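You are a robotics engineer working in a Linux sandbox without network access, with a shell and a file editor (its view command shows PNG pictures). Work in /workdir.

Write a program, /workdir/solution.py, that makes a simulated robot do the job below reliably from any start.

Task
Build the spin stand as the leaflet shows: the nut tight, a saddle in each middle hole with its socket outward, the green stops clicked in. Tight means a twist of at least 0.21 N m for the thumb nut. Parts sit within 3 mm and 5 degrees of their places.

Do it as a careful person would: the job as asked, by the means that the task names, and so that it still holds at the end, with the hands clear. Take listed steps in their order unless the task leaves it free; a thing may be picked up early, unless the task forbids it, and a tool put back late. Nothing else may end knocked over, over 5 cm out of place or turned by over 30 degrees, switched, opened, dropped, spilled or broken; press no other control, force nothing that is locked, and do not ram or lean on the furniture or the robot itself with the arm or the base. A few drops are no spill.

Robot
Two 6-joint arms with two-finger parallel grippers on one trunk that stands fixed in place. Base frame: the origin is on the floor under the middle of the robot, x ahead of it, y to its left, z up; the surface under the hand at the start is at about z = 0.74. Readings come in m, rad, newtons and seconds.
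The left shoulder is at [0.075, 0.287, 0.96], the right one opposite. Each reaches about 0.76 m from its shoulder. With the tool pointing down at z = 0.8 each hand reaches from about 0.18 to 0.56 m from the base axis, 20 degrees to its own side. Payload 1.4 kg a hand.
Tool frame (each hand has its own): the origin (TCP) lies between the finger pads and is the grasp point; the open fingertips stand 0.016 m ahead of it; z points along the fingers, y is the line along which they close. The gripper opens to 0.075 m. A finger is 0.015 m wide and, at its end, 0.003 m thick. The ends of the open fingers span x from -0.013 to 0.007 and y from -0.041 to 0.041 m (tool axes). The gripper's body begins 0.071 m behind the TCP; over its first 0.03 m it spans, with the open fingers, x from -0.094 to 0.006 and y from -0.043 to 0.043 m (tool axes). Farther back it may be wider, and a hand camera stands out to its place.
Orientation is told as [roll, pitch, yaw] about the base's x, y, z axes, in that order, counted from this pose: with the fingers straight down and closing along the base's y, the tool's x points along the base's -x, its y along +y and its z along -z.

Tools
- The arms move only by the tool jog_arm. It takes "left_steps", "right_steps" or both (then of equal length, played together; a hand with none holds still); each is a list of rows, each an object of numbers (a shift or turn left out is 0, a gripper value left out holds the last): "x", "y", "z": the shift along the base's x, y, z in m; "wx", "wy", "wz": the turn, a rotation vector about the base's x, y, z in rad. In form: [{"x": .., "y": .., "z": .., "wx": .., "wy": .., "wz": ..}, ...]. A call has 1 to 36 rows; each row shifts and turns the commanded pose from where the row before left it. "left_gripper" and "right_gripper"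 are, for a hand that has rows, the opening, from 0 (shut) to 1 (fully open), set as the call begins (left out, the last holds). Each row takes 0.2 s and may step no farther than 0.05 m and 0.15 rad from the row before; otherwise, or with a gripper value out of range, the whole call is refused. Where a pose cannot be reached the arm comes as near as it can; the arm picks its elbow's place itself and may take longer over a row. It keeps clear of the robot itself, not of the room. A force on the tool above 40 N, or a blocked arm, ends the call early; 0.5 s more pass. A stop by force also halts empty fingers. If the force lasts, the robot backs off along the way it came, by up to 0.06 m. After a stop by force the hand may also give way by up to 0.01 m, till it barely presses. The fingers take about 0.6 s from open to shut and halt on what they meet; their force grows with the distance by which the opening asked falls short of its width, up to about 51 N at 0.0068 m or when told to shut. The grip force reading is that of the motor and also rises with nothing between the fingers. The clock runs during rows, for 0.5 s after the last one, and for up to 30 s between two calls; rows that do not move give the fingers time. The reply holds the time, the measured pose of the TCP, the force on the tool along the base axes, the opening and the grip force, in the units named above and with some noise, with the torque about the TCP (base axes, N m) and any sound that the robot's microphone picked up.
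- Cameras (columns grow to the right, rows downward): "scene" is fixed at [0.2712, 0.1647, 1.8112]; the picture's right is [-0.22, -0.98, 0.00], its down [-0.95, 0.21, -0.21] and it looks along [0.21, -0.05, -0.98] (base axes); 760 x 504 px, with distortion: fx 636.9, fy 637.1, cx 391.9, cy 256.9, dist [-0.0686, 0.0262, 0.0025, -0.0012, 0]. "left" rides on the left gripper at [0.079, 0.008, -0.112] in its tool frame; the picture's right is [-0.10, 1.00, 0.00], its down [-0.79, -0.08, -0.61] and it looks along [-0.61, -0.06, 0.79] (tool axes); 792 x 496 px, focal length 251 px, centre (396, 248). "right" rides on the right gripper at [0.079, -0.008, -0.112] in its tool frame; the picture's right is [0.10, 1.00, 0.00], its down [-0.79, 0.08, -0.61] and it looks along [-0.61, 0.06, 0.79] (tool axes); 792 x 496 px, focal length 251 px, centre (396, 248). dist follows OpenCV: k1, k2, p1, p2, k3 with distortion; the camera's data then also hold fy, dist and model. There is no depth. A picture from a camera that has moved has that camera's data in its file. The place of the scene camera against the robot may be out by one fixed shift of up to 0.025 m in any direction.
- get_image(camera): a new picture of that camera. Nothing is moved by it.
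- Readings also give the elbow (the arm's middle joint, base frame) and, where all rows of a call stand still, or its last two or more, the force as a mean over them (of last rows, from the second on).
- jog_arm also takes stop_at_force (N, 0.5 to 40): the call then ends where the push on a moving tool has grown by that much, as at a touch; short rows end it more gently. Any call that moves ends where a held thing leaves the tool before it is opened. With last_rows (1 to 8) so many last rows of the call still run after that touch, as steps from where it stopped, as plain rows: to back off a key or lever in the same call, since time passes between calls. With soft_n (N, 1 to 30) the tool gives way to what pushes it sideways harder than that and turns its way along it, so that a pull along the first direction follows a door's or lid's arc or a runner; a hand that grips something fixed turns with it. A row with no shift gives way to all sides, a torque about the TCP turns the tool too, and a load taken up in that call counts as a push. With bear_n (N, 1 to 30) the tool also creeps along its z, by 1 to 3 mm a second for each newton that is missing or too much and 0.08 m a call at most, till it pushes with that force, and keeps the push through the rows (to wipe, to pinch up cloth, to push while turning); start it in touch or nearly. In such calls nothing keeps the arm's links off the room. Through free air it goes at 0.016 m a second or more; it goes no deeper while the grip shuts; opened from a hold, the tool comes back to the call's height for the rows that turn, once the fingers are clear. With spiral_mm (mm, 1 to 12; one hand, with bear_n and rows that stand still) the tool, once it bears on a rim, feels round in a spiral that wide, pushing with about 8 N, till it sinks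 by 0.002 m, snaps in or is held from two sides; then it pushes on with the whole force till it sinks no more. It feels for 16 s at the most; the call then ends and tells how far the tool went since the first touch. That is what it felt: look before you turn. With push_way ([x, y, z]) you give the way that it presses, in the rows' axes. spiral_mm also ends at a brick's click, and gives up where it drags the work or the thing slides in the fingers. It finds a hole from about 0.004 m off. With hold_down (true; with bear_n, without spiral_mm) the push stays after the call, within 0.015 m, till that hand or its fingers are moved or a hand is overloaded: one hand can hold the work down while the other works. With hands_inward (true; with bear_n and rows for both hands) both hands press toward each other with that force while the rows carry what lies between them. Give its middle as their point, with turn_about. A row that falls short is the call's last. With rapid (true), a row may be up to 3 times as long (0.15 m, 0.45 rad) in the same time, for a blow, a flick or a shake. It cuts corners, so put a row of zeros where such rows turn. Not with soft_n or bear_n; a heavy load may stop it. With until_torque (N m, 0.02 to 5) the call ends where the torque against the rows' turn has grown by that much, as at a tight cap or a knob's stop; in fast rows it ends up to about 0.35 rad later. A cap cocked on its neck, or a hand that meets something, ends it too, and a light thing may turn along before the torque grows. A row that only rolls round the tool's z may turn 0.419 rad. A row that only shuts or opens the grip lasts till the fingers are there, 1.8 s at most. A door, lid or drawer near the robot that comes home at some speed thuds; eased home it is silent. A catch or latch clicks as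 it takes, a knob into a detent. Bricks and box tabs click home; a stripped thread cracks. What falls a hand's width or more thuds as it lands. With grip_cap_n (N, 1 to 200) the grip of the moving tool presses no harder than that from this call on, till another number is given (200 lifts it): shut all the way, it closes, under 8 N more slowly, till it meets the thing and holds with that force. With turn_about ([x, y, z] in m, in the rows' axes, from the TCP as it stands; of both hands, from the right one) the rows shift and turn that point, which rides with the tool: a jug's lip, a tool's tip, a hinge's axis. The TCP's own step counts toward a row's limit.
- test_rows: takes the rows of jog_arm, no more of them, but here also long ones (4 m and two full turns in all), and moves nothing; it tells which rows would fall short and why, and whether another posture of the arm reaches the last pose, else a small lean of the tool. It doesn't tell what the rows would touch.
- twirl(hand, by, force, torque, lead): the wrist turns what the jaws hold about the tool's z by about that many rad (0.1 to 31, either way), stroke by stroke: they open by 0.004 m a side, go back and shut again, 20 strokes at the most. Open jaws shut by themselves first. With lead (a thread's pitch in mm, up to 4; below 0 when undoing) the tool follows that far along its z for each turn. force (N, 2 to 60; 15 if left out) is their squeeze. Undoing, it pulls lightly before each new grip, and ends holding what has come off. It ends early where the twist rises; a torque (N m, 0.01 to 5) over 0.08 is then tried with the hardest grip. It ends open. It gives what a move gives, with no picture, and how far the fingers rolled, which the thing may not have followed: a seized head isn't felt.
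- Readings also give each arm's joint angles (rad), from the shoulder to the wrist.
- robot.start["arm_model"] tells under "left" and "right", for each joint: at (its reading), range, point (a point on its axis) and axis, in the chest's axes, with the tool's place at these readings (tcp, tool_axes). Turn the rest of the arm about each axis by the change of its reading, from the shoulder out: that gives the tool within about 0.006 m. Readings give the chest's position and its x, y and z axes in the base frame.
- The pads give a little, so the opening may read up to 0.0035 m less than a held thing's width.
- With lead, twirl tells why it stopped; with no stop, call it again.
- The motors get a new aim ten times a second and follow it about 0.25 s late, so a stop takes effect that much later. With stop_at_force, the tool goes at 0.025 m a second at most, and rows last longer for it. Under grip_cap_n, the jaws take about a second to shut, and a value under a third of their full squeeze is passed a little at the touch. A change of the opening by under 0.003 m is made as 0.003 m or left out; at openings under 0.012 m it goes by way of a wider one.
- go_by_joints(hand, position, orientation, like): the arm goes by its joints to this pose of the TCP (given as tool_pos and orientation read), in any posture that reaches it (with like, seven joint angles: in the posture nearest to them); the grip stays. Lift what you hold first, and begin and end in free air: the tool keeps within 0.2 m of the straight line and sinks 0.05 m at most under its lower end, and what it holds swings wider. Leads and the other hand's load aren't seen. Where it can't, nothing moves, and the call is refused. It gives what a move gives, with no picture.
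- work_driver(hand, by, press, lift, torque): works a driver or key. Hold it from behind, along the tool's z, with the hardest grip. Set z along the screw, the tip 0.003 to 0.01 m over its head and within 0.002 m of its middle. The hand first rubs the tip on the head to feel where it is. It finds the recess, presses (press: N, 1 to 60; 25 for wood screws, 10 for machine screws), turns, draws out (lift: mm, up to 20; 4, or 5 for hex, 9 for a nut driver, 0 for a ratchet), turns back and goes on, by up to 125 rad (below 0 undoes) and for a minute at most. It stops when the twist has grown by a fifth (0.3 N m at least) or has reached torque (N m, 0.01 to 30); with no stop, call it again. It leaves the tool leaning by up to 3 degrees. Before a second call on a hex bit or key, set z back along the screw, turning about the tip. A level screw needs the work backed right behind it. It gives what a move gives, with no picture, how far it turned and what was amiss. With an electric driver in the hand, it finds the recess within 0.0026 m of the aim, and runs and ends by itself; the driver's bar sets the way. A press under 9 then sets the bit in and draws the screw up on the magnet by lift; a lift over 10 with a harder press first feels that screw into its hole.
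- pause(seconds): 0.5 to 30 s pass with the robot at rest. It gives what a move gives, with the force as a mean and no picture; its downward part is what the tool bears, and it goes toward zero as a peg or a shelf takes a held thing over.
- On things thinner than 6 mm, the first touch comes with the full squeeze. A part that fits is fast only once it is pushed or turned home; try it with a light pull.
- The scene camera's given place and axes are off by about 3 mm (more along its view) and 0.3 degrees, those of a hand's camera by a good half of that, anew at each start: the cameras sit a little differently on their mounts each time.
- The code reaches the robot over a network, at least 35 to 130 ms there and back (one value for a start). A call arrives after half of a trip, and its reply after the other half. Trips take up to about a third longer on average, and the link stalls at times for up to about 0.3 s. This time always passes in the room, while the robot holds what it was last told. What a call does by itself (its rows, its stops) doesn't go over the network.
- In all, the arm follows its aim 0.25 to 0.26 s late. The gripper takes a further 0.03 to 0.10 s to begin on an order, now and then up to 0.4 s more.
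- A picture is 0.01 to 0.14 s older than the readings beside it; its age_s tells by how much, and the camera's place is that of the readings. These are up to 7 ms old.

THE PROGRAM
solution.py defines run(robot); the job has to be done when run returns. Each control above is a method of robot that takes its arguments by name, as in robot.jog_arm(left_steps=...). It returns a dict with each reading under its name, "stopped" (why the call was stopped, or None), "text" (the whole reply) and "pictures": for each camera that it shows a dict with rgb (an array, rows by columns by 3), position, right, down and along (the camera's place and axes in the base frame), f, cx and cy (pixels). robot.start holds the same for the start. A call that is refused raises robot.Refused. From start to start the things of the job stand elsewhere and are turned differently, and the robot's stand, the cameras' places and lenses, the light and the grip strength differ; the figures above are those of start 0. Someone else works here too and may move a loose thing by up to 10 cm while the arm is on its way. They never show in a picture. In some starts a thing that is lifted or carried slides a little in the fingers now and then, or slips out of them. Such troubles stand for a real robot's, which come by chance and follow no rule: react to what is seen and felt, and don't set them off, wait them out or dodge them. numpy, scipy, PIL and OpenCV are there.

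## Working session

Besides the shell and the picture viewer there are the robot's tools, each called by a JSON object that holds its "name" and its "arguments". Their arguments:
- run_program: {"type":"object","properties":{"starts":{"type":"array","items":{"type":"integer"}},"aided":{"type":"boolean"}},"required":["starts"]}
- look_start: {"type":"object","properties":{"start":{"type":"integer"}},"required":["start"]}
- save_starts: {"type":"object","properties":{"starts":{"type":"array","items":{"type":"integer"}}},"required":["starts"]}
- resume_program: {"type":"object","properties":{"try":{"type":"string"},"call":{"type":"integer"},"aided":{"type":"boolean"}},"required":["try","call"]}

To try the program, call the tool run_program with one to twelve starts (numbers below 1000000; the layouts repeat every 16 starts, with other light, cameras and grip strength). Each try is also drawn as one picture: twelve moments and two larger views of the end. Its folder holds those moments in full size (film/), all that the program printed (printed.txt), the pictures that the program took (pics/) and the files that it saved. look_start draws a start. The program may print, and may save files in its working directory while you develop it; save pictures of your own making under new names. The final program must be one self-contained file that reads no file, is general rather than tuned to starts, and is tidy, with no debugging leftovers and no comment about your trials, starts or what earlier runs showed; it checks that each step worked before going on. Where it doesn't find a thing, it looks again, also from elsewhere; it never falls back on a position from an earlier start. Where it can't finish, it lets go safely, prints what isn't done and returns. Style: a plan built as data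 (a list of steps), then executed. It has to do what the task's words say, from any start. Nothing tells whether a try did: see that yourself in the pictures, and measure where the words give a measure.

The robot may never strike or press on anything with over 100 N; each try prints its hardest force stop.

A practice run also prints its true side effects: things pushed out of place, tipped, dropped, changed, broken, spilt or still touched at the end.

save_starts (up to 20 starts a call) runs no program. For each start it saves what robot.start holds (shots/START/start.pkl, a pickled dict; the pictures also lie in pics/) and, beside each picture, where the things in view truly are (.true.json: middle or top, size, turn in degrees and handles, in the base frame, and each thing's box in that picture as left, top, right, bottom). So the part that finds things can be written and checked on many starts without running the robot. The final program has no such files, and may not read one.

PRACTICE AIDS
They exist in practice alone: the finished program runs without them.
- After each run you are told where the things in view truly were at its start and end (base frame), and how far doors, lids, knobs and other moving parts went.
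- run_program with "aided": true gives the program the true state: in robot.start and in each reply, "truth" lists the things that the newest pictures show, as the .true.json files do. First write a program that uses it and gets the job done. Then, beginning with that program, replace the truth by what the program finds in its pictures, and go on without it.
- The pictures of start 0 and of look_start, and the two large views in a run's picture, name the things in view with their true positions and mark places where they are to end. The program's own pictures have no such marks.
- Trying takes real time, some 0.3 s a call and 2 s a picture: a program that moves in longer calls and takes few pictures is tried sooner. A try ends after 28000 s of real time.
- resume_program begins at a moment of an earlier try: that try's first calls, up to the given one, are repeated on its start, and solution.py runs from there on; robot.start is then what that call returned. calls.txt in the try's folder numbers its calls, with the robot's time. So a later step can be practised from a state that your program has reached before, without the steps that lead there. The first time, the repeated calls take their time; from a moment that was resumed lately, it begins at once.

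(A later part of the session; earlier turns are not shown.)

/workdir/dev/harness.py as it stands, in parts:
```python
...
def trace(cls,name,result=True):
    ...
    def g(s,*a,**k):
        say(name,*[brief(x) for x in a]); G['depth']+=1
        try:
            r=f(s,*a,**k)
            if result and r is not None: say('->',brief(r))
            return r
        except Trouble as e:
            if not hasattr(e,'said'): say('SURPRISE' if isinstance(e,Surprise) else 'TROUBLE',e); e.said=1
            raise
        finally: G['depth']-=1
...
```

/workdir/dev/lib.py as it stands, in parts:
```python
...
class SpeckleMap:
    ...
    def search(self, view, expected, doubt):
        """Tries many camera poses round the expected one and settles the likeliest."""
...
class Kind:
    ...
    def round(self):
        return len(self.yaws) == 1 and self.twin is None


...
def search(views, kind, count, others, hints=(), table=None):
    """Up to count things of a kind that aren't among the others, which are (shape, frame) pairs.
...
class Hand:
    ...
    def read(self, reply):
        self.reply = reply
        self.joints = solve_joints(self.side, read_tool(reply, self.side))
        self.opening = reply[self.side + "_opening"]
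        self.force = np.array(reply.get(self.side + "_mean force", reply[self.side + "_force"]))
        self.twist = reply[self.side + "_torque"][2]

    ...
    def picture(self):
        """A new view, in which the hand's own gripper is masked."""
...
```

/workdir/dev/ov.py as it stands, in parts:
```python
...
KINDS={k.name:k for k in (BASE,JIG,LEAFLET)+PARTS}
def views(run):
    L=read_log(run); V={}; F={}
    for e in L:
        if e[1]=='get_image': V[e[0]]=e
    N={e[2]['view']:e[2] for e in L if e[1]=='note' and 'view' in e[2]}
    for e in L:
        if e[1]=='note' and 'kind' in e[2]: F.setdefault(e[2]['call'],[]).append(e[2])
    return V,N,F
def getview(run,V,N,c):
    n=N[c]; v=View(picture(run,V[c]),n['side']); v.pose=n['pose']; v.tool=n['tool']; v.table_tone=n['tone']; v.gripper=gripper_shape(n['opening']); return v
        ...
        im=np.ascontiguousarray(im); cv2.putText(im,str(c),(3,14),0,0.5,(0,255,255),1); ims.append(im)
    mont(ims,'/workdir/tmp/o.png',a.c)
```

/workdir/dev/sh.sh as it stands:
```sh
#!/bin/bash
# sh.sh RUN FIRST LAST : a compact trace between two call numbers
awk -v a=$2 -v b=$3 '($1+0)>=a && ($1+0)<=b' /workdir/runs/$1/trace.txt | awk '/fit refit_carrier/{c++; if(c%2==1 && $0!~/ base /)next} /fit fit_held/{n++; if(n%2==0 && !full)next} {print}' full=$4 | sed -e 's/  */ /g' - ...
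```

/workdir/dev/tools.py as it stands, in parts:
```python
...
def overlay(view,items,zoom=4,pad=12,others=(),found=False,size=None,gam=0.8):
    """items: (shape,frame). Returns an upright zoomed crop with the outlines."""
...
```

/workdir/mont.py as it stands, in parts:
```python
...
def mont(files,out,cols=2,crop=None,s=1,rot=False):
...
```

{"name": "run_program", "arguments": {"starts": [32,33,34,37,38,39,41,44,45,46]}}

```text
start 32: the program ran to its end; ended at 1094 s after 560 calls; force stops 0; side effects: none; picture: runs/029_start32/film.png
truly, at the start (base frame, m): bearing ring middle [0.483, -0.065, 0.76], turned -90.0 degrees; ball cage middle [0.553, -0.065, 0.761], turned -90.0 degrees; bearing ring middle [0.483, -0.135, 0.76], turned -90.0 degrees; red hub middle [0.494, 0.33, 0.778], turned 166.0 degrees; silver arm middle [0.649, 0.304, 0.755], turned 96.0 degrees; black arm middle [0.628, -0.108, 0.757], turned -90.0 degrees; clamp disc middle [0.553, -0.135, 0.76], turned -90.0 degrees; yellow saddle middle [0.328, -0.048, 0.749], turned 163.0 degrees; yellow saddle middle [0.336, 0.277, 0.749], turned 12.0 degrees; yellow saddle middle [0.372, 0.18, 0.749], turned 16.0 degrees; yellow saddle middle [0.44, 0.465, 0.749], turned 5.0 degrees; thumb nut middle [0.365, -0.165, 0.746], turned 49.0 degrees; green stop peg middle [0.581, 0.179, 0.748], turned 82.0 degrees; green stop peg middle [0.4, -0.078, 0.748], turned 47.0 degrees; green stop peg middle [0.446, -0.287, 0.748], turned 71.0 degrees; green stop peg middle [0.531, -0.278, 0.748], turned 154.0 degrees
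truly, at the end (base frame, m): bearing ring middle [0.458, 0.06, 0.772], turned -82.0 degrees; ball cage middle [0.459, 0.06, 0.777], turned -63.0 degrees; bearing ring middle [0.458, 0.061, 0.782], turned 22.0 degrees; red hub middle [0.459, 0.06, 0.822], turned -154.0 degrees; silver arm middle [0.459, 0.06, 0.839], turned 118.0 degrees; black arm middle [0.459, 0.06, 0.839], turned 25.0 degrees; clamp disc middle [0.459, 0.059, 0.846], turned -104.0 degrees; yellow saddle middle [0.328, -0.048, 0.749], turned 163.0 degrees; yellow saddle middle [0.369, 0.017, 0.844], turned -155.0 degrees; yellow saddle middle [0.372, 0.18, 0.749], turned 16.0 degrees; yellow saddle middle [0.413, 0.148, 0.844], turned 117.0 degrees; thumb nut middle [0.459, 0.06, 0.854], turned -159.0 degrees; green stop peg middle [0.583, 0.178, 0.748], turned -7.0 degrees; green stop peg middle [0.4, -0.078, 0.748], turned 47.0 degrees; green stop peg middle [0.446, -0.287, 0.748], turned 71.0 degrees; green stop peg middle [0.531, -0.278, 0.748], turned 154.0 degrees
Trouble with the lower bearing ring: the bearing ring doesn't sit right
Trouble with the ball cage: the ball cage can't be set down as it is held
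Trouble with the silver arm: the silver arm is not where it was
stop at trouble the silver arm is not where it was

start 33: the program ran to its end; ended at 1477 s after 794 calls; force stops 0; side effects: cs stop2 is still touched; picture: runs/029_start33/film.png
truly, at the start (base frame, m): bearing ring middle [0.483, 0.035, 0.76], turned -90.0 degrees; ball cage middle [0.555, 0.034, 0.761], turned -86.0 degrees; bearing ring middle [0.483, -0.035, 0.76], turned -90.0 degrees; red hub middle [0.321, 0.284, 0.778], turned 135.0 degrees; silver arm middle [0.637, 0.365, 0.757], turned -90.0 degrees; black arm middle [0.628, -0.008, 0.757], turned -90.0 degrees; clamp disc middle [0.553, -0.035, 0.76], turned -90.0 degrees; yellow saddle middle [0.294, 0.036, 0.749], turned 91.0 degrees; yellow saddle middle [0.43, 0.373, 0.749], turned 142.0 degrees; yellow saddle middle [0.549, 0.305, 0.749], turned 47.0 degrees; yellow saddle middle [0.51, 0.496, 0.749], turned -141.0 degrees; thumb nut middle [0.524, -0.188, 0.746], turned -4.0 degrees; green stop peg middle [0.342, 0.155, 0.748], turned -28.0 degrees; green stop peg middle [0.31, -0.103, 0.748], turned -66.0 degrees; green stop peg middle [0.665, -0.006, 0.748], turned -152.0 degrees; green stop peg middle [0.664, -0.203, 0.748], turned 101.0 degrees
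truly, at the end (base frame, m): red hub middle [0.458, 0.16, 0.822], turned -94.0 degrees; silver arm middle [0.457, 0.16, 0.839], turned -3.0 degrees; black arm middle [0.457, 0.16, 0.839], turned 86.0 degrees; clamp disc middle [0.458, 0.16, 0.846], turned 156.0 degrees; yellow saddle middle [0.464, 0.259, 0.844], turned 86.0 degrees; yellow saddle middle [0.358, 0.165, 0.844], turned 177.0 degrees; yellow saddle middle [0.557, 0.155, 0.844], turned -3.0 degrees; yellow saddle middle [0.451, 0.059, 0.844], turned -94.0 degrees; thumb nut middle [0.458, 0.16, 0.854], turned -21.0 degrees; green stop peg middle [0.345, 0.165, 0.861], turned -103.0 degrees; green stop peg middle [0.465, 0.272, 0.861], turned 145.0 degrees; green stop peg middle [0.45, 0.045, 0.883], turned 159.0 degrees; green stop peg middle [0.664, -0.203, 0.748], turned 101.0 degrees; round foot middle [0.458, 0.16, 0.782], turned -90.0 degrees; spin stand leaflet middle [0.805, 0.131, 0.873], turned -87.0 degrees
Trouble with the lower bearing ring: the bearing ring is not where it was
Trouble with the saddles: the silver arm is not where it was
Trouble with the saddles: the silver arm is not where it was
stop at trouble the green stop doesn't go into its place

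start 34: the program ran to its end; ended at 1339 s after 689 calls; force stops 0; side effects: none; picture: runs/029_start34/film.png
truly, at the start (base frame, m): bearing ring middle [0.483, 0.035, 0.76], turned -90.0 degrees; ball cage middle [0.553, 0.035, 0.761], turned -90.0 degrees; bearing ring middle [0.483, -0.035, 0.76], turned -90.0 degrees; red hub middle [0.304, 0.329, 0.778], turned -20.0 degrees; silver arm middle [0.628, 0.328, 0.757], turned -90.0 degrees; black arm middle [0.645, -0.126, 0.752], turned -95.0 degrees; clamp disc middle [0.553, -0.035, 0.76], turned -90.0 degrees; yellow saddle middle [0.425, 0.324, 0.749], turned -164.0 degrees; yellow saddle middle [0.433, 0.478, 0.749], turned 20.0 degrees; yellow saddle middle [0.552, 0.308, 0.749], turned 168.0 degrees; yellow saddle middle [0.497, 0.4, 0.749], turned 2.0 degrees; thumb nut middle [0.339, -0.022, 0.746], turned -66.0 degrees; green stop peg middle [0.582, 0.149, 0.748], turned 30.0 degrees; green stop peg middle [0.413, -0.032, 0.748], turned -178.0 degrees; green stop peg middle [0.573, 0.096, 0.748], turned -61.0 degrees; green stop peg middle [0.404, 0.007, 0.748], turned 178.0 degrees
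truly, at the end (base frame, m): red hub middle [0.458, 0.16, 0.822], turned 135.0 degrees; silver arm middle [0.458, 0.16, 0.839], turned 45.0 degrees; black arm middle [0.458, 0.16, 0.839], turned -44.0 degrees; clamp disc middle [0.458, 0.16, 0.846], turned 67.0 degrees; yellow saddle middle [0.386, 0.228, 0.844], turned 136.0 degrees; yellow saddle middle [0.387, 0.09, 0.844], turned -135.0 degrees; yellow saddle middle [0.53, 0.091, 0.844], turned -44.0 degrees; yellow saddle middle [0.529, 0.23, 0.844], turned 45.0 degrees; thumb nut middle [0.458, 0.16, 0.854], turned 132.0 degrees; green stop peg middle [0.413, -0.032, 0.748], turned -178.0 degrees; green stop peg middle [0.332, -0.156, 0.748], turned -11.0 degrees; green stop peg middle [0.404, 0.007, 0.748], turned 178.0 degrees; round foot middle [0.458, 0.16, 0.782], turned -90.0 degrees; spin stand leaflet middle [0.812, 0.163, 0.873], turned -86.0 degrees
Trouble with the upper bearing ring: the bearing ring doesn't sit right
Trouble with tightening the thumb nut: the red hub is not where it was
Trouble with the saddles: the saddle doesn't sit right
stop at trouble the saddle doesn't sit right

start 37: the program ran to its end; ended at 725 s after 406 calls; force stops 0; side effects: none; picture: runs/029_start37/film.png
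truly, at the start (base frame, m): bearing ring middle [0.533, -0.015, 0.76], turned -90.0 degrees; ball cage middle [0.601, -0.013, 0.761], turned -86.0 degrees; bearing ring middle [0.533, -0.085, 0.76], turned -90.0 degrees; red hub middle [0.382, 0.311, 0.778], turned -5.0 degrees; silver arm middle [0.678, 0.278, 0.757], turned -90.0 degrees; black arm middle [0.711, -0.069, 0.745], turned -91.0 degrees; clamp disc middle [0.603, -0.085, 0.76], turned -90.0 degrees; yellow saddle middle [0.481, 0.238, 0.749], turned -9.0 degrees; yellow saddle middle [0.575, 0.374, 0.749], turned 24.0 degrees; yellow saddle middle [0.593, 0.225, 0.749], turned 153.0 degrees; yellow saddle middle [0.534, 0.467, 0.749], turned -106.0 degrees; thumb nut middle [0.378, -0.019, 0.746], turned 64.0 degrees; green stop peg middle [0.444, -0.04, 0.748], turned 127.0 degrees; green stop peg middle [0.43, -0.244, 0.748], turned 61.0 degrees; green stop peg middle [0.554, -0.215, 0.748], turned 151.0 degrees; green stop peg middle [0.395, -0.077, 0.748], turned -6.0 degrees
truly, at the end (base frame, m): bearing ring middle [0.508, 0.11, 0.772], turned 157.0 degrees; ball cage middle [0.509, 0.11, 0.777], turned -75.0 degrees; bearing ring middle [0.508, 0.11, 0.782], turned -98.0 degrees; red hub middle [0.508, 0.11, 0.822], turned 141.0 degrees; silver arm middle [0.508, 0.111, 0.839], turned -40.0 degrees; black arm middle [0.509, 0.111, 0.839], turned 52.0 degrees; clamp disc middle [0.522, 0.121, 0.855], turned -38.0 degrees; yellow saddle middle [0.481, 0.238, 0.749], turned -9.0 degrees; yellow saddle middle [0.575, 0.374, 0.749], turned 24.0 degrees; yellow saddle middle [0.593, 0.225, 0.749], turned 153.0 degrees; yellow saddle middle [0.534, 0.467, 0.749], turned -106.0 degrees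; thumb nut middle [0.378, -0.019, 0.746], turned 64.0 degrees; green stop peg middle [0.444, -0.04, 0.748], turned 127.0 degrees; green stop peg middle [0.43, -0.244, 0.748], turned 61.0 degrees; green stop peg middle [0.554, -0.215, 0.748], turned 151.0 degrees; green stop peg middle [0.395, -0.077, 0.748], turned -6.0 degrees
Trouble with the clamp disc: the clamp disc doesn't sit right
Trouble with the clamp disc: no clamp disc in sight
Trouble with the clamp disc: no clamp disc in sight
stop at trouble no clamp disc in sight

start 38: the program ran to its end; ended at 1249 s after 592 calls; force stops 0; side effects: cs saddle3 is still touched; picture: runs/029_start38/film.png
truly, at the start (base frame, m): bearing ring middle [0.483, -0.015, 0.76], turned -90.0 degrees; ball cage middle [0.553, -0.015, 0.761], turned -90.0 degrees; bearing ring middle [0.483, -0.085, 0.76], turned -90.0 degrees; red hub middle [0.33, 0.291, 0.778], turned 169.0 degrees; silver arm middle [0.628, 0.278, 0.757], turned -90.0 degrees; black arm middle [0.628, -0.058, 0.757], turned -90.0 degrees; clamp disc middle [0.553, -0.085, 0.76], turned -90.0 degrees; yellow saddle middle [0.315, 0.119, 0.749], turned 172.0 degrees; yellow saddle middle [0.471, 0.28, 0.749], turned 96.0 degrees; yellow saddle middle [0.494, 0.356, 0.749], turned 178.0 degrees; yellow saddle middle [0.519, 0.439, 0.749], turned 26.0 degrees; thumb nut middle [0.358, -0.032, 0.746], turned 116.0 degrees; green stop peg middle [0.412, -0.043, 0.748], turned 167.0 degrees; green stop peg middle [0.526, -0.221, 0.748], turned -59.0 degrees; green stop peg middle [0.342, -0.228, 0.748], turned -177.0 degrees; green stop peg middle [0.674, -0.003, 0.748], turned 5.0 degrees
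truly, at the end (base frame, m): red hub middle [0.458, 0.11, 0.822], turned 17.0 degrees; silver arm middle [0.458, 0.109, 0.839], turned -73.0 degrees; black arm middle [0.458, 0.109, 0.839], turned -161.0 degrees; clamp disc middle [0.458, 0.109, 0.846], turned 176.0 degrees; yellow saddle middle [0.315, 0.119, 0.749], turned 172.0 degrees; yellow saddle middle [0.43, 0.205, 0.844], turned 106.0 degrees; yellow saddle middle [0.486, 0.013, 0.862], turned -73.0 degrees; thumb nut middle [0.458, 0.11, 0.854], turned -67.0 degrees; green stop peg middle [0.412, -0.043, 0.748], turned 167.0 degrees; green stop peg middle [0.526, -0.221, 0.748], turned -59.0 degrees; green stop peg middle [0.342, -0.228, 0.748], turned -177.0 degrees; green stop peg middle [0.674, -0.003, 0.748], turned 5.0 degrees; round foot middle [0.458, 0.11, 0.782], turned -90.0 degrees; spin stand leaflet middle [0.804, 0.118, 0.873], turned -90.0 degrees
Trouble with the upper bearing ring: the bearing ring doesn't sit right
Trouble with the black arm: the black arm can't be set down as it is held
Trouble with the black arm: the right arm fell short: stopped in row 4 (right hand): the held thing left the tool; the commanded pose is now the measured one
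stop at trouble the saddle can't be set down as it is held

start 39: the program ran to its end; ended at 664 s after 386 calls; force stops 0; side effects: cs arm1 is still touched; picture: runs/029_start39/film.png
truly, at the start (base frame, m): bearing ring middle [0.483, -0.065, 0.76], turned -90.0 degrees; ball cage middle [0.553, -0.065, 0.761], turned -90.0 degrees; bearing ring middle [0.483, -0.135, 0.76], turned -90.0 degrees; red hub middle [0.371, 0.29, 0.778], turned 175.0 degrees; silver arm middle [0.671, 0.259, 0.745], turned 95.0 degrees; black arm middle [0.628, -0.108, 0.757], turned -90.0 degrees; clamp disc middle [0.553, -0.135, 0.76], turned -90.0 degrees; yellow saddle middle [0.328, -0.046, 0.749], turned 91.0 degrees; yellow saddle middle [0.472, 0.313, 0.749], turned 172.0 degrees; yellow saddle middle [0.513, 0.251, 0.749], turned 163.0 degrees; yellow saddle middle [0.395, 0.433, 0.749], turned 22.0 degrees; thumb nut middle [0.405, -0.06, 0.746], turned 92.0 degrees; green stop peg middle [0.523, -0.256, 0.748], turned 156.0 degrees; green stop peg middle [0.381, -0.256, 0.748], turned -180.0 degrees; green stop peg middle [0.387, -0.145, 0.748], turned 29.0 degrees; green stop peg middle [0.581, 0.052, 0.748], turned -96.0 degrees
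truly, at the end (base frame, m): red hub middle [0.458, 0.06, 0.822], turned -146.0 degrees; silver arm middle [0.458, 0.06, 0.839], turned 126.0 degrees; black arm middle [0.456, 0.053, 0.883], turned 35.0 degrees; clamp disc middle [0.553, -0.135, 0.76], turned -90.0 degrees; yellow saddle middle [0.328, -0.046, 0.749], turned 91.0 degrees; yellow saddle middle [0.472, 0.313, 0.749], turned 172.0 degrees; yellow saddle middle [0.513, 0.251, 0.749], turned 163.0 degrees; yellow saddle middle [0.395, 0.433, 0.749], turned 22.0 degrees; thumb nut middle [0.405, -0.06, 0.746], turned 92.0 degrees; green stop peg middle [0.523, -0.256, 0.748], turned 156.0 degrees; green stop peg middle [0.381, -0.253, 0.748], turned 89.0 degrees; green stop peg middle [0.387, -0.145, 0.748], turned 29.0 degrees; green stop peg middle [0.581, 0.052, 0.748], turned -96.0 degrees; round foot middle [0.458, 0.06, 0.782], turned -90.0 degrees; spin stand leaflet middle [0.813, 0.08, 0.873], turned -89.0 degrees
Trouble with the red hub: the left arm fell short: stopped in row 4 (left hand): the held thing left the tool; the commanded pose is now the measured one
Trouble with the silver arm: the fingers missed the silver arm
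Trouble with the silver arm: the silver arm is not where it was
stop at trouble the black arm can't be set down as it is held

start 41: the program ran to its end; ended at 1366 s after 723 calls; force stops 0; side effects: none; picture: runs/029_start41/film.png
truly, at the start (base frame, m): bearing ring middle [0.533, -0.015, 0.76], turned -90.0 degrees; ball cage middle [0.603, -0.015, 0.761], turned -90.0 degrees; bearing ring middle [0.533, -0.085, 0.76], turned -90.0 degrees; red hub middle [0.416, 0.368, 0.778], turned 131.0 degrees; silver arm middle [0.678, 0.278, 0.757], turned -90.0 degrees; black arm middle [0.677, -0.134, 0.756], turned -94.0 degrees; clamp disc middle [0.603, -0.085, 0.76], turned -90.0 degrees; yellow saddle middle [0.393, 0.151, 0.749], turned 4.0 degrees; yellow saddle middle [0.522, 0.411, 0.749], turned -146.0 degrees; yellow saddle middle [0.501, 0.289, 0.749], turned -155.0 degrees; yellow saddle middle [0.582, 0.292, 0.749], turned 20.0 degrees; thumb nut middle [0.333, -0.087, 0.746], turned -178.0 degrees; green stop peg middle [0.565, -0.243, 0.748], turned -64.0 degrees; green stop peg middle [0.38, 0.074, 0.748], turned -95.0 degrees; green stop peg middle [0.469, 0.003, 0.748], turned 138.0 degrees; green stop peg middle [0.396, -0.148, 0.748], turned -126.0 degrees
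truly, at the end (base frame, m): red hub middle [0.508, 0.11, 0.822], turned 110.0 degrees; silver arm middle [0.509, 0.109, 0.839], turned 20.0 degrees; black arm middle [0.509, 0.109, 0.839], turned 111.0 degrees; clamp disc middle [0.509, 0.109, 0.846], turned -44.0 degrees; yellow saddle middle [0.603, 0.143, 0.844], turned 20.0 degrees; yellow saddle middle [0.473, 0.202, 0.844], turned 111.0 degrees; yellow saddle middle [0.415, 0.076, 0.844], turned -160.0 degrees; yellow saddle middle [0.545, 0.015, 0.844], turned -69.0 degrees; thumb nut middle [0.508, 0.11, 0.854], turned -119.0 degrees; green stop peg middle [0.403, 0.071, 0.861], turned 162.0 degrees; green stop peg middle [0.38, 0.074, 0.748], turned -95.0 degrees; green stop peg middle [0.469, 0.003, 0.748], turned 138.0 degrees; green stop peg middle [0.468, 0.213, 0.861], turned 99.0 degrees; round foot middle [0.508, 0.11, 0.782], turned -90.0 degrees
Trouble with the black arm: the black arm can't be set down as it is held
Trouble with the saddles: the saddle is not where it was
Trouble with the saddles: the silver arm is not where it was
stop at trouble a finger came down on something at the green stop

start 44: the program ran to its end; ended at 1212 s after 615 calls; force stops 0; side effects: none; picture: runs/029_start44/film.png
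truly, at the start (base frame, m): bearing ring middle [0.533, -0.115, 0.76], turned -90.0 degrees; ball cage middle [0.603, -0.118, 0.761], turned -91.0 degrees; bearing ring middle [0.533, -0.185, 0.76], turned -90.0 degrees; red hub middle [0.478, 0.135, 0.778], turned 16.0 degrees; silver arm middle [0.678, 0.178, 0.757], turned -90.0 degrees; black arm middle [0.678, -0.158, 0.757], turned -90.0 degrees; clamp disc middle [0.603, -0.185, 0.76], turned -90.0 degrees; yellow saddle middle [0.36, 0.07, 0.749], turned -98.0 degrees; yellow saddle middle [0.489, 0.272, 0.749], turned 145.0 degrees; yellow saddle middle [0.59, 0.216, 0.749], turned 167.0 degrees; yellow saddle middle [0.494, 0.36, 0.749], turned 55.0 degrees; thumb nut middle [0.559, -0.41, 0.746], turned -132.0 degrees; green stop peg middle [0.37, -0.267, 0.748], turned -19.0 degrees; green stop peg middle [0.353, -0.016, 0.748], turned 142.0 degrees; green stop peg middle [0.499, -0.353, 0.748], turned 160.0 degrees; green stop peg middle [0.345, -0.106, 0.748], turned -89.0 degrees
truly, at the end (base frame, m): red hub middle [0.509, 0.01, 0.822], turned -165.0 degrees; silver arm middle [0.509, 0.01, 0.839], turned 17.0 degrees; black arm middle [0.509, 0.01, 0.839], turned 104.0 degrees; clamp disc middle [0.508, 0.01, 0.846], turned 128.0 degrees; yellow saddle middle [0.484, 0.107, 0.844], turned 104.0 degrees; yellow saddle middle [0.604, 0.04, 0.844], turned 17.0 degrees; yellow saddle middle [0.414, -0.02, 0.844], turned -163.0 degrees; yellow saddle middle [0.494, 0.36, 0.749], turned 55.0 degrees; thumb nut middle [0.509, 0.01, 0.854], turned -45.0 degrees; green stop peg middle [0.37, -0.267, 0.748], turned -19.0 degrees; green stop peg middle [0.353, -0.016, 0.748], turned 142.0 degrees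; green stop peg middle [0.499, -0.353, 0.748], turned 160.0 degrees; green stop peg middle [0.345, -0.106, 0.748], turned -89.0 degrees; round foot middle [0.509, 0.01, 0.782], turned -90.0 degrees; spin stand leaflet middle [0.841, -0.083, 0.873], turned -83.0 degrees
Trouble with the upper bearing ring: the bearing ring doesn't sit right
Trouble with the black arm: the black arm doesn't sit right
Trouble with the saddles: the saddle is not where it was
stop at trouble no grip to turn the rotor by

start 45: the program ran to its end; ended at 547 s after 286 calls; force stops 0; side effects: cs arm0 is still touched; picture: runs/029_start45/film.png
truly, at the start (base frame, m): bearing ring middle [0.483, 0.035, 0.76], turned -90.0 degrees; ball cage middle [0.553, 0.035, 0.761], turned -90.0 degrees; bearing ring middle [0.483, -0.035, 0.76], turned -90.0 degrees; red hub middle [0.313, 0.225, 0.778], turned 133.0 degrees; silver arm middle [0.68, 0.268, 0.745], turned -88.0 degrees; black arm middle [0.628, -0.008, 0.757], turned -90.0 degrees; clamp disc middle [0.553, -0.035, 0.76], turned -90.0 degrees; yellow saddle middle [0.41, 0.356, 0.749], turned -75.0 degrees; yellow saddle middle [0.35, 0.436, 0.749], turned 106.0 degrees; yellow saddle middle [0.579, 0.236, 0.749], turned 176.0 degrees; yellow saddle middle [0.525, 0.523, 0.749], turned -3.0 degrees; thumb nut middle [0.295, 0.071, 0.746], turned 97.0 degrees; green stop peg middle [0.344, 0.045, 0.748], turned -43.0 degrees; green stop peg middle [0.564, 0.087, 0.748], turned -179.0 degrees; green stop peg middle [0.687, 0.007, 0.748], turned 113.0 degrees; green stop peg middle [0.408, -0.175, 0.748], turned 134.0 degrees
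truly, at the end (base frame, m): red hub middle [0.458, 0.16, 0.822], turned -20.0 degrees; silver arm middle [0.681, 0.417, 0.745], turned -90.0 degrees; black arm middle [0.628, -0.008, 0.757], turned -90.0 degrees; clamp disc middle [0.553, -0.035, 0.76], turned -90.0 degrees; yellow saddle middle [0.41, 0.356, 0.749], turned -75.0 degrees; yellow saddle middle [0.507, 0.42, 0.749], turned 100.0 degrees; yellow saddle middle [0.525, 0.523, 0.749], turned -3.0 degrees; thumb nut middle [0.295, 0.071, 0.746], turned 97.0 degrees; green stop peg middle [0.344, 0.045, 0.748], turned -43.0 degrees; green stop peg middle [0.564, 0.087, 0.748], turned -179.0 degrees; green stop peg middle [0.687, 0.007, 0.748], turned 113.0 degrees; green stop peg middle [0.408, -0.175, 0.748], turned 134.0 degrees; spin stand leaflet middle [0.829, 0.214, 0.873], turned -90.0 degrees
Trouble with making room for the rotor: the green stop lies otherwise
Trouble with the upper bearing ring: the bearing ring is not where it was
Trouble with the red hub: the red hub is not where it was
stop at trouble the silver arm is not where it was

start 46: the program ran to its end; ended at 1475 s after 763 calls; force stops 0; side effects: none; picture: runs/029_start46/film.png
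truly, at the start (base frame, m): bearing ring middle [0.483, -0.065, 0.76], turned -90.0 degrees; ball cage middle [0.55, -0.064, 0.761], turned -92.0 degrees; bearing ring middle [0.483, -0.135, 0.76], turned -90.0 degrees; red hub middle [0.548, 0.21, 0.778], turned -145.0 degrees; silver arm middle [0.537, 0.44, 0.745], turned 5.0 degrees; black arm middle [0.615, -0.148, 0.757], turned -86.0 degrees; clamp disc middle [0.553, -0.135, 0.76], turned -90.0 degrees; yellow saddle middle [0.307, 0.22, 0.749], turned 117.0 degrees; yellow saddle middle [0.339, 0.355, 0.749], turned 167.0 degrees; yellow saddle middle [0.58, 0.065, 0.749], turned -22.0 degrees; yellow saddle middle [0.479, 0.341, 0.749], turned -128.0 degrees; thumb nut middle [0.303, -0.109, 0.746], turned 70.0 degrees; green stop peg middle [0.468, -0.303, 0.748], turned -136.0 degrees; green stop peg middle [0.532, -0.241, 0.748], turned -93.0 degrees; green stop peg middle [0.665, -0.225, 0.748], turned 127.0 degrees; green stop peg middle [0.352, -0.278, 0.748], turned -144.0 degrees
truly, at the end (base frame, m): bearing ring middle [0.459, 0.06, 0.772], turned -80.0 degrees; ball cage middle [0.459, 0.06, 0.777], turned -62.0 degrees; red hub middle [0.458, 0.06, 0.822], turned 4.0 degrees; silver arm middle [0.458, 0.06, 0.839], turned -175.0 degrees; black arm middle [0.458, 0.061, 0.839], turned -84.0 degrees; clamp disc middle [0.458, 0.061, 0.846], turned 110.0 degrees; yellow saddle middle [0.468, -0.038, 0.844], turned -85.0 degrees; yellow saddle middle [0.359, 0.051, 0.844], turned -175.0 degrees; yellow saddle middle [0.448, 0.16, 0.844], turned 97.0 degrees; yellow saddle middle [0.557, 0.07, 0.844], turned 5.0 degrees; thumb nut middle [0.458, 0.06, 0.854], turned -88.0 degrees; green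 stop peg middle [0.346, 0.05, 0.861], turned -70.0 degrees; green stop peg middle [0.447, 0.173, 0.861], turned 67.0 degrees; green stop peg middle [0.665, -0.225, 0.748], turned 127.0 degrees; green stop peg middle [0.469, -0.051, 0.861], turned -1.0 degrees; round foot middle [0.458, 0.06, 0.782], turned -90.0 degrees
Trouble with the lower bearing ring: the bearing ring doesn't sit right
Trouble with the saddles: the saddle doesn't sit right
Trouble with the green stops: the green stop is not where it was
stop at trouble no way to bring the green stop to its place
```

```bash
cd /workdir; for r in runs/029_*; do echo "== $r $(tail -1 $r/trace.txt | awk '{print $NF}')cpu"; grep -E "TROUBLE|SURPRISE|ERROR" $r/trace.txt | sed -e 's/  */ /g' -e 's/TROUBLE/T/' -e 's/SURPRISE/s/' -e 's/ the / /'| cut -c1-70 | tr '\n' '|'; echo; done
```

```text
== runs/029_start32 127cpu
 54 T bearing ring doesn't sit right| 98 s ball cage has slid in the fingers| 98 T ball cage can't be set down as it is held| 246 T silver arm is not where it was| 560 T silver arm is not where it was|
== runs/029_start33 128cpu
 31 T bearing ring is not where it was| 264 s black arm lies otherwise| 490 T silver arm is not where it was| 520 T silver arm is not where it was| 705 s green stop lies otherwise| 748 s green stop has missed its place| 753 s green stop has slid in the fingers| 773 s green stop has missed its place| 794 s green stop has missed its place| 794 T green stop doesn't go into its place|
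== runs/029_start34 124cpu
 101 s ball cage has missed its place| 118 s ball cage has missed its place| 168 T bearing ring doesn't sit right| 483 T red hub is not where it was| 595 T saddle doesn't sit right| 689 T saddle doesn't sit right|
== runs/029_start37 95cpu
 170 s silver arm lies otherwise| 334 T clamp disc doesn't sit right| 360 T no clamp disc in sight| 383 T no clamp disc in sight| 406 T no clamp disc in sight|
== runs/029_start38 142cpu
 115 T bearing ring doesn't sit right| 264 s black arm lies otherwise| 278 s black arm has slid in the fingers| 278 T black arm can't be set down as it is held| 322 T right arm fell short: stopped in row 4 (right hand): the held t| 414 s clamp disc has missed its place| 592 s saddle has slid in the fingers| 592 T saddle can't be set down as it is held|
== runs/029_start39 110cpu
 128 T left arm fell short: stopped in row 4 (left hand): the held thi| 220 T fingers missed the silver arm| 257 T silver arm is not where it was| 386 s black arm has slid in the fingers| 386 T black arm can't be set down as it is held|
== runs/029_start41 125cpu
 179 s silver arm lies otherwise| 251 s black arm lies otherwise| 257 s black arm lies otherwise| 269 s black arm has slid in the fingers| 269 T black arm can't be set down as it is held| 503 T saddle is not where it was| 565 T silver arm is not where it was| 723 T a finger came down on something at green stop|
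== runs/029_start44 117cpu
 116 T bearing ring doesn't sit right| 274 T black arm doesn't sit right| 383 s thumb nut has missed its place| 523 T saddle is not where it was| 615 T no grip to turn rotor by|
== runs/029_start45 119cpu
 52 s green stop lies otherwise| 147 T bearing ring is not where it was| 206 T red hub is not where it was| 269 s silver arm lies otherwise| 286 T silver arm is not where it was|
== runs/029_start46 165cpu
 79 T bearing ring doesn't sit right| 543 T saddle doesn't sit right| 573 T green stop is not where it was| 763 T no way to bring green stop to its place|
```

```bash
cd /workdir; for x in "32 54" "34 168" "38 115" "44 116" "46 79" "34 595" "34 689" "46 543" "44 274" "37 334"; do set -- $x; echo "== $x"; dev/sh.sh 029_start$1 $2 $2 1 | grep -v -E "===|check_seated|offset_of|TROUBLE" | head -8; done; echo; grep -h -A7 "check_seated" runs/029_start*/trace.txt | grep -E "fit fit_mounted|check_seated" | awk '/check_seated/{printf "\n%s %s: ",$4,$5} /fit_mounted/{for(i=1;i<=NF;i++) if($i~/^q[0-9]/) printf "%s %s ",$i,$(i+1)}' | sed 's/@\[[^:]*//' | sort | awk -F: '{a[$1]=a[$1] "|" $2} END{for(k in a) print k, a[k]}' | sed 's/ n[0-9]*//g; s/q0//g; s/ *| */|/g' | cut -c1-600
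```

```text
== 32 54
 54 lk 30/33 sd0.57 tool [453.4 61.8 67.9] y-70 l-21 r-0
 54 C base q0.47 n487 d[0.0 0.3 0.3]mm [0.1 -0.1 0.0]deg
 54 fit fit_mounted bearing ring q0.78 n95 d[0.1 0.0 4.2]mm [-0.3 -0.2 -0.0]deg
 54 fit fit_mounted bearing ring q0.78 n97 d[-0.1 0.3 -0.4]mm [-0.1 -0.1 0.0]deg
 54 -> [0.1 0.0 4.2]mm [-0.3 -0.2 0.0]deg
 54 free_hands
== 34 168
 168 lk 12/22 sd0.65 tool [458.4 167.6 79.1] y70 l-17 r-0
 168 C base q0.47 n467 d[0.3 0.0 0.3]mm [0.1 -0.1 0.0]deg
 168 fit fit_mounted bearing ring q0.73 n101 d[-0.0 -0.2 4.2]mm [0.4 -0.2 -0.0]deg
 168 fit fit_mounted bearing ring q0.76 n106 d[-0.3 -0.5 -0.5]mm [0.1 -0.0 0.0]deg
 168 -> [-0.0 -0.2 4.2]mm [0.4 -0.2 0.0]deg
 168 free_hands
== 38 115
 115 lk 21/26 sd0.43 tool [452.8 101.3 77.6] y-131 l-28 r1
 115 C base q0.46 n435 d[0.0 0.1 0.0]mm [-0.1 -0.1 0.0]deg
 115 fit fit_mounted bearing ring q0.93 n76 d[0.0 0.1 3.1]mm [-0.1 0.2 -0.0]deg
 115 fit fit_mounted bearing ring q0.94 n78 d[0.2 0.1 -1.2]mm [-0.0 0.1 0.0]deg
 115 -> [0.0 0.1 3.1]mm [-0.1 0.2 -0.0]deg
 115 free_hands
== 44 116
 116 lk 39/46 sd0.33 tool [500.5 13.4 78.3] y150 l-21 r-0
 116 C base q0.47 n470 d[0.0 0.1 0.3]mm [-0.1 -0.2 -0.0]deg
 116 fit fit_mounted bearing ring q0.76 n101 d[0.6 -0.3 3.6]mm [0.1 0.0 -0.0]deg
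 116 fit fit_mounted bearing ring q0.74 n103 d[0.9 -0.5 -1.1]mm [-0.2 -0.3 0.0]deg
 116 -> [0.6 -0.3 3.6]mm [0.1 0.0 0.0]deg
 116 free_hands
== 46 79
 79 lk 36/38 sd0.39 tool [463.8 55.4 73.0] y-70 l-20 r-0
 79 C base q0.48 n483 d[0.0 0.0 0.4]mm [0.0 -0.0 0.0]deg
 79 fit fit_mounted bearing ring q0.79 n87 d[0.4 0.1 3.4]mm [-0.4 -0.1 0.0]deg
 79 fit fit_mounted bearing ring q0.77 n91 d[0.2 0.5 -1.2]mm [-0.1 0.1 0.0]deg
 79 -> [0.4 0.1 3.4]mm [-0.4 -0.1 0.0]deg
 79 free_hands
== 34 595
 595 lk 48/64 sd0.33 tool [361.9 138.3 139.7] y13 l7 r0
 595 C black arm q0.61 n141 d[0.5 0.1 -0.0]mm [0.0 -0.0 0.0]deg
 595 fit fit_mounted saddle q0.85 n148 d[-0.3 -0.4 3.2]mm [0.3 -0.6 0.2]deg
 595 fit fit_mounted saddle q0.85 n150 d[-0.9 -0.5 -2.9]mm [0.3 -0.3 0.2]deg
 595 -> [-0.4 -0.1 3.2]mm [0.3 -0.6 0.0]deg
 595 free_hands
== 34 689
 689 lk 36/47 sd0.48 tool [387.0 230.6 138.6] y-44 l-0 r0
 689 C black arm q0.67 n142 d[-0.1 0.1 -0.0]mm [-0.0 -0.0 0.0]deg
 689 fit fit_mounted saddle q0.84 n144 d[0.3 0.1 3.1]mm [-0.4 -0.8 -0.3]deg
 689 fit fit_mounted saddle q0.82 n145 d[-0.0 0.7 -2.7]mm [0.1 -0.7 -0.2]deg
 689 -> [0.1 -0.1 3.1]mm [-0.4 -0.8 -0.1]deg
== 46 543
 543 lk 43/51 sd0.35 tool [382.8 -3.1 136.4] y38 l-0 r-0
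 543 C silver arm q0.71 n149 d[0.3 0.4 0.1]mm [-0.0 0.0 0.0]deg
 543 fit fit_mounted saddle q0.94 n148 d[0.5 -0.2 3.3]mm [0.2 -0.3 -0.2]deg
 543 fit fit_mounted saddle q0.91 n150 d[0.1 -0.4 -2.8]mm [0.1 -0.1 -0.2]deg
 543 -> [0.3 0.2 3.3]mm [0.2 -0.3 -0.4]deg
 543 free_hands
== 44 274
 274 lk 26/35 sd0.44 tool [486.3 8.7 151.1] y19 l22 r0
 274 C black arm q0.52 n288 d[-0.4 0.9 0.1]mm [-0.0 0.0 0.2]deg
 274 fit fit_mounted black arm q0.76 n295 d[-0.9 -0.6 6.7]mm [-1.7 4.0 0.7]deg
 274 fit fit_mounted black arm q0.76 n299 d[-1.0 -0.7 -0.1]mm [-1.8 4.1 0.7]deg
 274 -> [-0.9 -0.6 6.7]mm [-1.7 4.0 0.7]deg
 274 free_hands
== 37 334
 334 lk 12/18 sd0.63 tool [518.4 113.7 148.0] y42 l46 r0
 334 fit fit_mounted clamp disc q0.06 n90 d[0.4 -0.1 0.1]mm [-0.3 0.1 -0.0]deg
 334 fit fit_mounted clamp disc q0.05 n119 d[0.0 0.0 -1.2]mm [-0.1 0.5 0.0]deg
 334 -> [1000.0 1000.0 1000.0]mm [57.3 57.3 57.3]deg
 334 free_hands

|
clamp disc|.06 .05|.66 .50|.72 .38|.74 .70|.74 .70|.78 .79|.78 .79|.83 .82 
red hub|.46 .47|.57 .56|.62 .61|.64 .62|.65 .66|.67 .68|.67 .66|.69 .66|.69 .68|.70 .71 
bearing ring|.55 .60|.60 .61|.67 .69|.69 .62|.72 .67|.73 .76|.76 .74|.76 .77|.78 .77|.78 .78|.78 .80|.79 .77|.80 .41|.80 .81|.81 .82|.81 .83|.86 .81|.90 .89|.93 .94|q1.00 q1.00 
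thumbut||.53 .18|.59 .60|.60 .56|.66 .66|.67 .67|.68 .67|.72 .72|.75 .74|.78 .78|.78 .80|.79 .78|.80 .83|.81 .82|.82 .76 
saddle|.67 .69|.79 .77|.81 .79|.81 .82|.81 .80|.84 .82|.85 .85|.88 .86|.88 .87|.88 .88|.90 .88|.90 .86|.90 .90|.90 .89|.90 .87|.91 .91|.92 .90|.92 .89|.93 .91|.94 .89|.94 .91|.98 .96 
black arm|.63 .63|.76 .76|.80 .80|.81 .81|.82 .83|.86 .86|.88 .87|.91 .90|.91 .90 
ball cage|.65 .62|.65 .53|.66 .67|.75 .77|.76 .80|.77 .80|.77 .75|.78 .75|.79 .75|.82 .79 
silver arm|.66 .68|.67 .69|.82 .79|.82 .84|.82 .81|.82 .82|.86 .84|.86 .85|.86 .87 
green stop|.74 .81|.78 .80|.80 .80|.82 .82|.82 .83|.83 .72|.84 .83 
```

```bash
cd /workdir; cat > dev/seated.py <<'EOF'
import sys,re,glob,collections
D=collections.defaultdict(list)
for f in sorted(glob.glob(f'/workdir/runs/{sys.argv[1]}*/trace.txt')):
    L=open(f).read().split('\n')
    for i,l in enumerate(L):
        m=re.search(r'check_seated \w+ ([a-z ]+)@',l)
        if m:
            for k in L[i:i+12]:
                if '->' in k:
                    v=[float(x) for x in re.findall(r'-?\d+\.\d+',k)]
                    D[m[1]].append((round((v[0]**2+v[1]**2)**.5,1),v[2],round((v[3]**2+v[4]**2+v[5]**2)**.5,1))); break
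for k,v in D.items(): print(k,'xy',sorted(x[0] for x in v)[-4:],'z',sorted(x[1] for x in v),'deg',sorted(x[2] for x in v)[-3:])
EOF
python3 dev/seated.py 029; for x in "32 243 246" "32 556 560" "33 486 490" "33 516 520" "41 561 565" "34 479 483"; do set -- $x; echo "== $x"; dev/sh.sh 029_start$1 $2 $3 1 | grep -v -E "===|free_hands|sink|step" | tail -7; done
```

```text
bearing ring xy [0.6, 0.6, 0.6, 0.7] z [0.5, 0.6, 0.8, 0.8, 1.1, 1.3, 1.4, 1.4, 1.5, 1.7, 1.9, 2.0, 2.1, 2.2, 2.3, 3.1, 3.4, 3.6, 4.2, 4.2] deg [0.9, 0.9, 1.0]
ball cage xy [0.6, 0.7, 1.0, 1.1] z [-0.1, 0.4, 0.5, 0.6, 0.6, 0.8, 0.8, 1.2, 1.5, 1.9] deg [1.4, 1.7, 1.9]
red hub xy [1.0, 1.1, 1.3, 1.4] z [0.5, 0.7, 1.2, 1.4, 1.4, 1.6, 2.0, 2.2, 2.6, 2.7] deg [0.6, 0.8, 1.0]
silver arm xy [0.5, 0.6, 1.1, 1.8] z [0.3, 1.6, 1.6, 1.6, 1.7, 1.7, 2.0, 2.2, 2.4] deg [0.4, 0.6, 0.6]
black arm xy [0.8, 0.8, 1.1, 1.7] z [0.6, 0.7, 0.9, 1.1, 1.4, 2.1, 2.2, 2.4, 6.7] deg [0.2, 0.5, 4.4]
clamp disc xy [0.7, 0.8, 0.8, 1414.2] z [0.4, 0.9, 1.0, 1.1, 2.1, 2.5, 2.5, 1000.0] deg [0.9, 1.6, 99.2]
thumb nut xy [0.5, 0.6, 0.8, 1.0] z [-0.0, 0.3, 0.4, 0.5, 0.5, 0.6, 0.6, 0.6, 0.6, 0.8, 0.9, 1.0, 1.5, 1.7] deg [1.5, 1.6, 1.7]
saddle xy [0.4, 0.4, 0.7, 0.9] z [1.1, 1.2, 1.2, 1.4, 1.4, 1.5, 1.5, 1.6, 1.8, 2.0, 2.0, 2.3, 2.3, 2.4, 2.4, 2.4, 2.5, 2.6, 2.8, 3.1, 3.2, 3.3] deg [1.2, 1.6, 1.7]
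green stop xy [0.4, 0.5, 0.5, 0.8] z [-0.2, 0.1, 0.1, 0.2, 0.4, 0.7, 4.2] deg [0.7, 0.7, 1.2]
== 32 243 246
 244 reach [left silver arm@[540 330 0] [536.5 350.0 18.0] y100 l4 r0 open36 turn0 c0.3]
 244 go left [536.5 350.0 98.0] y100 l4 r0 0.036
 245 travel.follow l rows8 trail[7.5 -2.5 1.3] F[-8.6 -0.5 -0.5] open36.0
 245 align left . [1.0 0.0 9.5] 2
 246 lk 14/38 sd0.83 tool [545.0 347.1 100.2] y100 l3 r-2
 246 L silver arm q0.12 n307 d[3.1 1.0 -0.0]mm [-0.0 -0.0 -4.4]deg
 246 TROUBLE the silver arm is not where it was
== 32 556 560
 557 travel.follow l rows17 trail[-2.1 -0.3 -2.3] F[-0.4 0.3 2.3] open36.0
 557 align left . [1.0 0.0 9.5] 1
 558 lk 15/19 sd0.66 tool [379.2 195.3 144.3] y-63 l46 r-1
 558 C silver arm q0.41 n84 d[0.4 -0.9 0.3]mm [0.1 0.1 -0.0]deg
 560 lk 14/19 sd0.62 tool [385.6 195.2 125.5] y-61 l48 r1
 560 C silver arm q0.21 n68 d[-0.2 0.1 0.0]mm [-0.0 0.0 0.0]deg
 560 TROUBLE the silver arm is not where it was
== 33 486 490
 487 travel.follow l rows17 trail[-3.2 -0.0 -2.3] F[0.7 0.4 2.0] open36.1
 487 align left . [1.0 0.0 9.5] 1
 488 lk 35/47 sd0.47 tool [328.7 106.1 146.2] y23 l43 r1
 488 C silver arm q0.36 n112 d[-0.2 -1.1 -0.0]mm [0.0 -0.1 -0.0]deg
 490 lk 37/48 sd0.40 tool [339.3 101.2 126.1] y26 l46 r-1
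 490 C silver arm q0.23 n75 d[-0.0 -0.2 0.0]mm [-0.0 0.0 0.1]deg
 490 TROUBLE the silver arm is not where it was
== 33 516 520
 517 travel.follow l rows13 trail[-4.0 -2.5 -0.2] F[0.0 0.7 1.5] open36.1
 517 align left . [1.0 0.0 9.5] 1
 518 lk 36/47 sd0.48 tool [329.9 97.3 149.1] y24 l43 r1
 518 C silver arm q0.41 n95 d[-0.8 -0.5 -0.0]mm [0.0 -0.1 0.0]deg
 520 lk 36/46 sd0.40 tool [338.9 102.8 127.3] y27 l46 r-1
 520 C silver arm q0.25 n75 d[-0.4 -0.2 -0.0]mm [0.0 -0.0 -0.0]deg
 520 TROUBLE the silver arm is not where it was
== 41 561 565
 562 travel.follow l rows15 trail[-1.8 -0.4 -2.9] F[3.5 -0.1 -0.5] open38.1
 562 align left . [1.0 0.0 9.5] 1
 563 lk 32/37 sd0.57 tool [396.3 205.2 144.5] y-42 l47 r1
 563 C silver arm q0.43 n81 d[0.5 1.1 -0.0]mm [-0.0 0.0 -0.0]deg
 565 lk 30/35 sd0.50 tool [405.7 209.6 127.6] y-42 l49 r-1
 565 C silver arm q0.25 n69 d[0.1 0.2 0.0]mm [0.0 0.0 -0.2]deg
 565 TROUBLE the silver arm is not where it was
== 34 479 483
 480 g.pull_tight l rows2 trail[0.0 1.7 -1.5] F[-5.7 0.8 0.5] open29.7
 480 -> True
 481 tighten.set_opening l rows1 trail[0.9 0.4 -0.5] F[-3.9 0.6 -2.2] open47.9
 482 glide l rows5 trail[1.1 0.7 -3.0] F[0.2 0.3 -2.1] open47.9
 482 check_seated left thumb nut@[458 163 108] thumb nut red hub@[458 162 44]
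 483 lk 22/34 sd0.64 tool [456.4 163.7 158.7] y-34 l18 r-0
 483 TROUBLE the red hub is not where it was
```

```bash
cd /workdir/dev; grep -E "^ *483 " ../runs/029_start34/trace.txt | grep fit | cut -c1-120; cat > ovs.py <<'EOF'
"""ovs.py PREFIX start:call[:nth|:f|:c] ... : overlays from several runs"""
from ov import *
import ov
pre=sys.argv[1]; args=sys.argv[2:]; cols=3; size=380
if '-c' in args: i=args.index('-c'); cols=int(args[i+1]); del args[i:i+2]
if '-s' in args: i=args.index('-s'); size=int(args[i+1]); del args[i:i+2]
C={}; ims=[]
for a in args:
    s,c,*k=a.split(':'); run=f'{pre}_start{s}'; c=int(c)
    if run not in C: C[run]=views(run)
    V,N,F=C[run]
    if c not in N:
        im=picture(run,V[c])['rgb'][...,::-1]
        im=cv2.resize(im[30:330,200:560] if k==['c'] else im,(size,int(size*(300/360 if k==['c'] else 504/760))),interpolation=cv2.INTER_CUBIC)
    else:
        v=getview(run,V,N,c)
        if k==['f']: im=cv2.resize(v.rgb[::-1,::-1,::-1],None,fx=size/792,fy=size/792,interpolation=cv2.INTER_AREA)
        elif k==['c']: im=cv2.resize((255*(v.rgb[::-1,::-1,::-1][90:330,276:516]/255.)**0.7).astype(np.uint8),(size,size),interpolation=cv2.INTER_CUBIC)
        else:
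            f=F[c][int(k[0]) if k else -1]; S=KINDS[f['kind']].shape
            oth=[(KINDS[n].shape,fr) for n,fr,m in N[c]['things'] if not(n==f['kind'] and np.linalg.norm(fr[:3,3]-f['start'][:3,3])<0.012)]
            im=overlay(v,[(S,f['frame'])],size=size,pad=14,others=[(v.gripper,v.tool)]+oth,gam=0.7)
    im=np.ascontiguousarray(im); cv2.putText(im,a,(3,14),0,0.5,(0,255,255),1); ims.append(im)
mont(ims,'/workdir/tmp/o.png',cols)
EOF
python3 ovs.py 029 32:246 32:560 33:490 41:565 34:483 39:257 -s 420
```

```text
 483     fit refit_carrier red hub q0.28 n135 d[ 0.4  0.1 -0.1]mm [-0.0  0.0  0.0]deg
```

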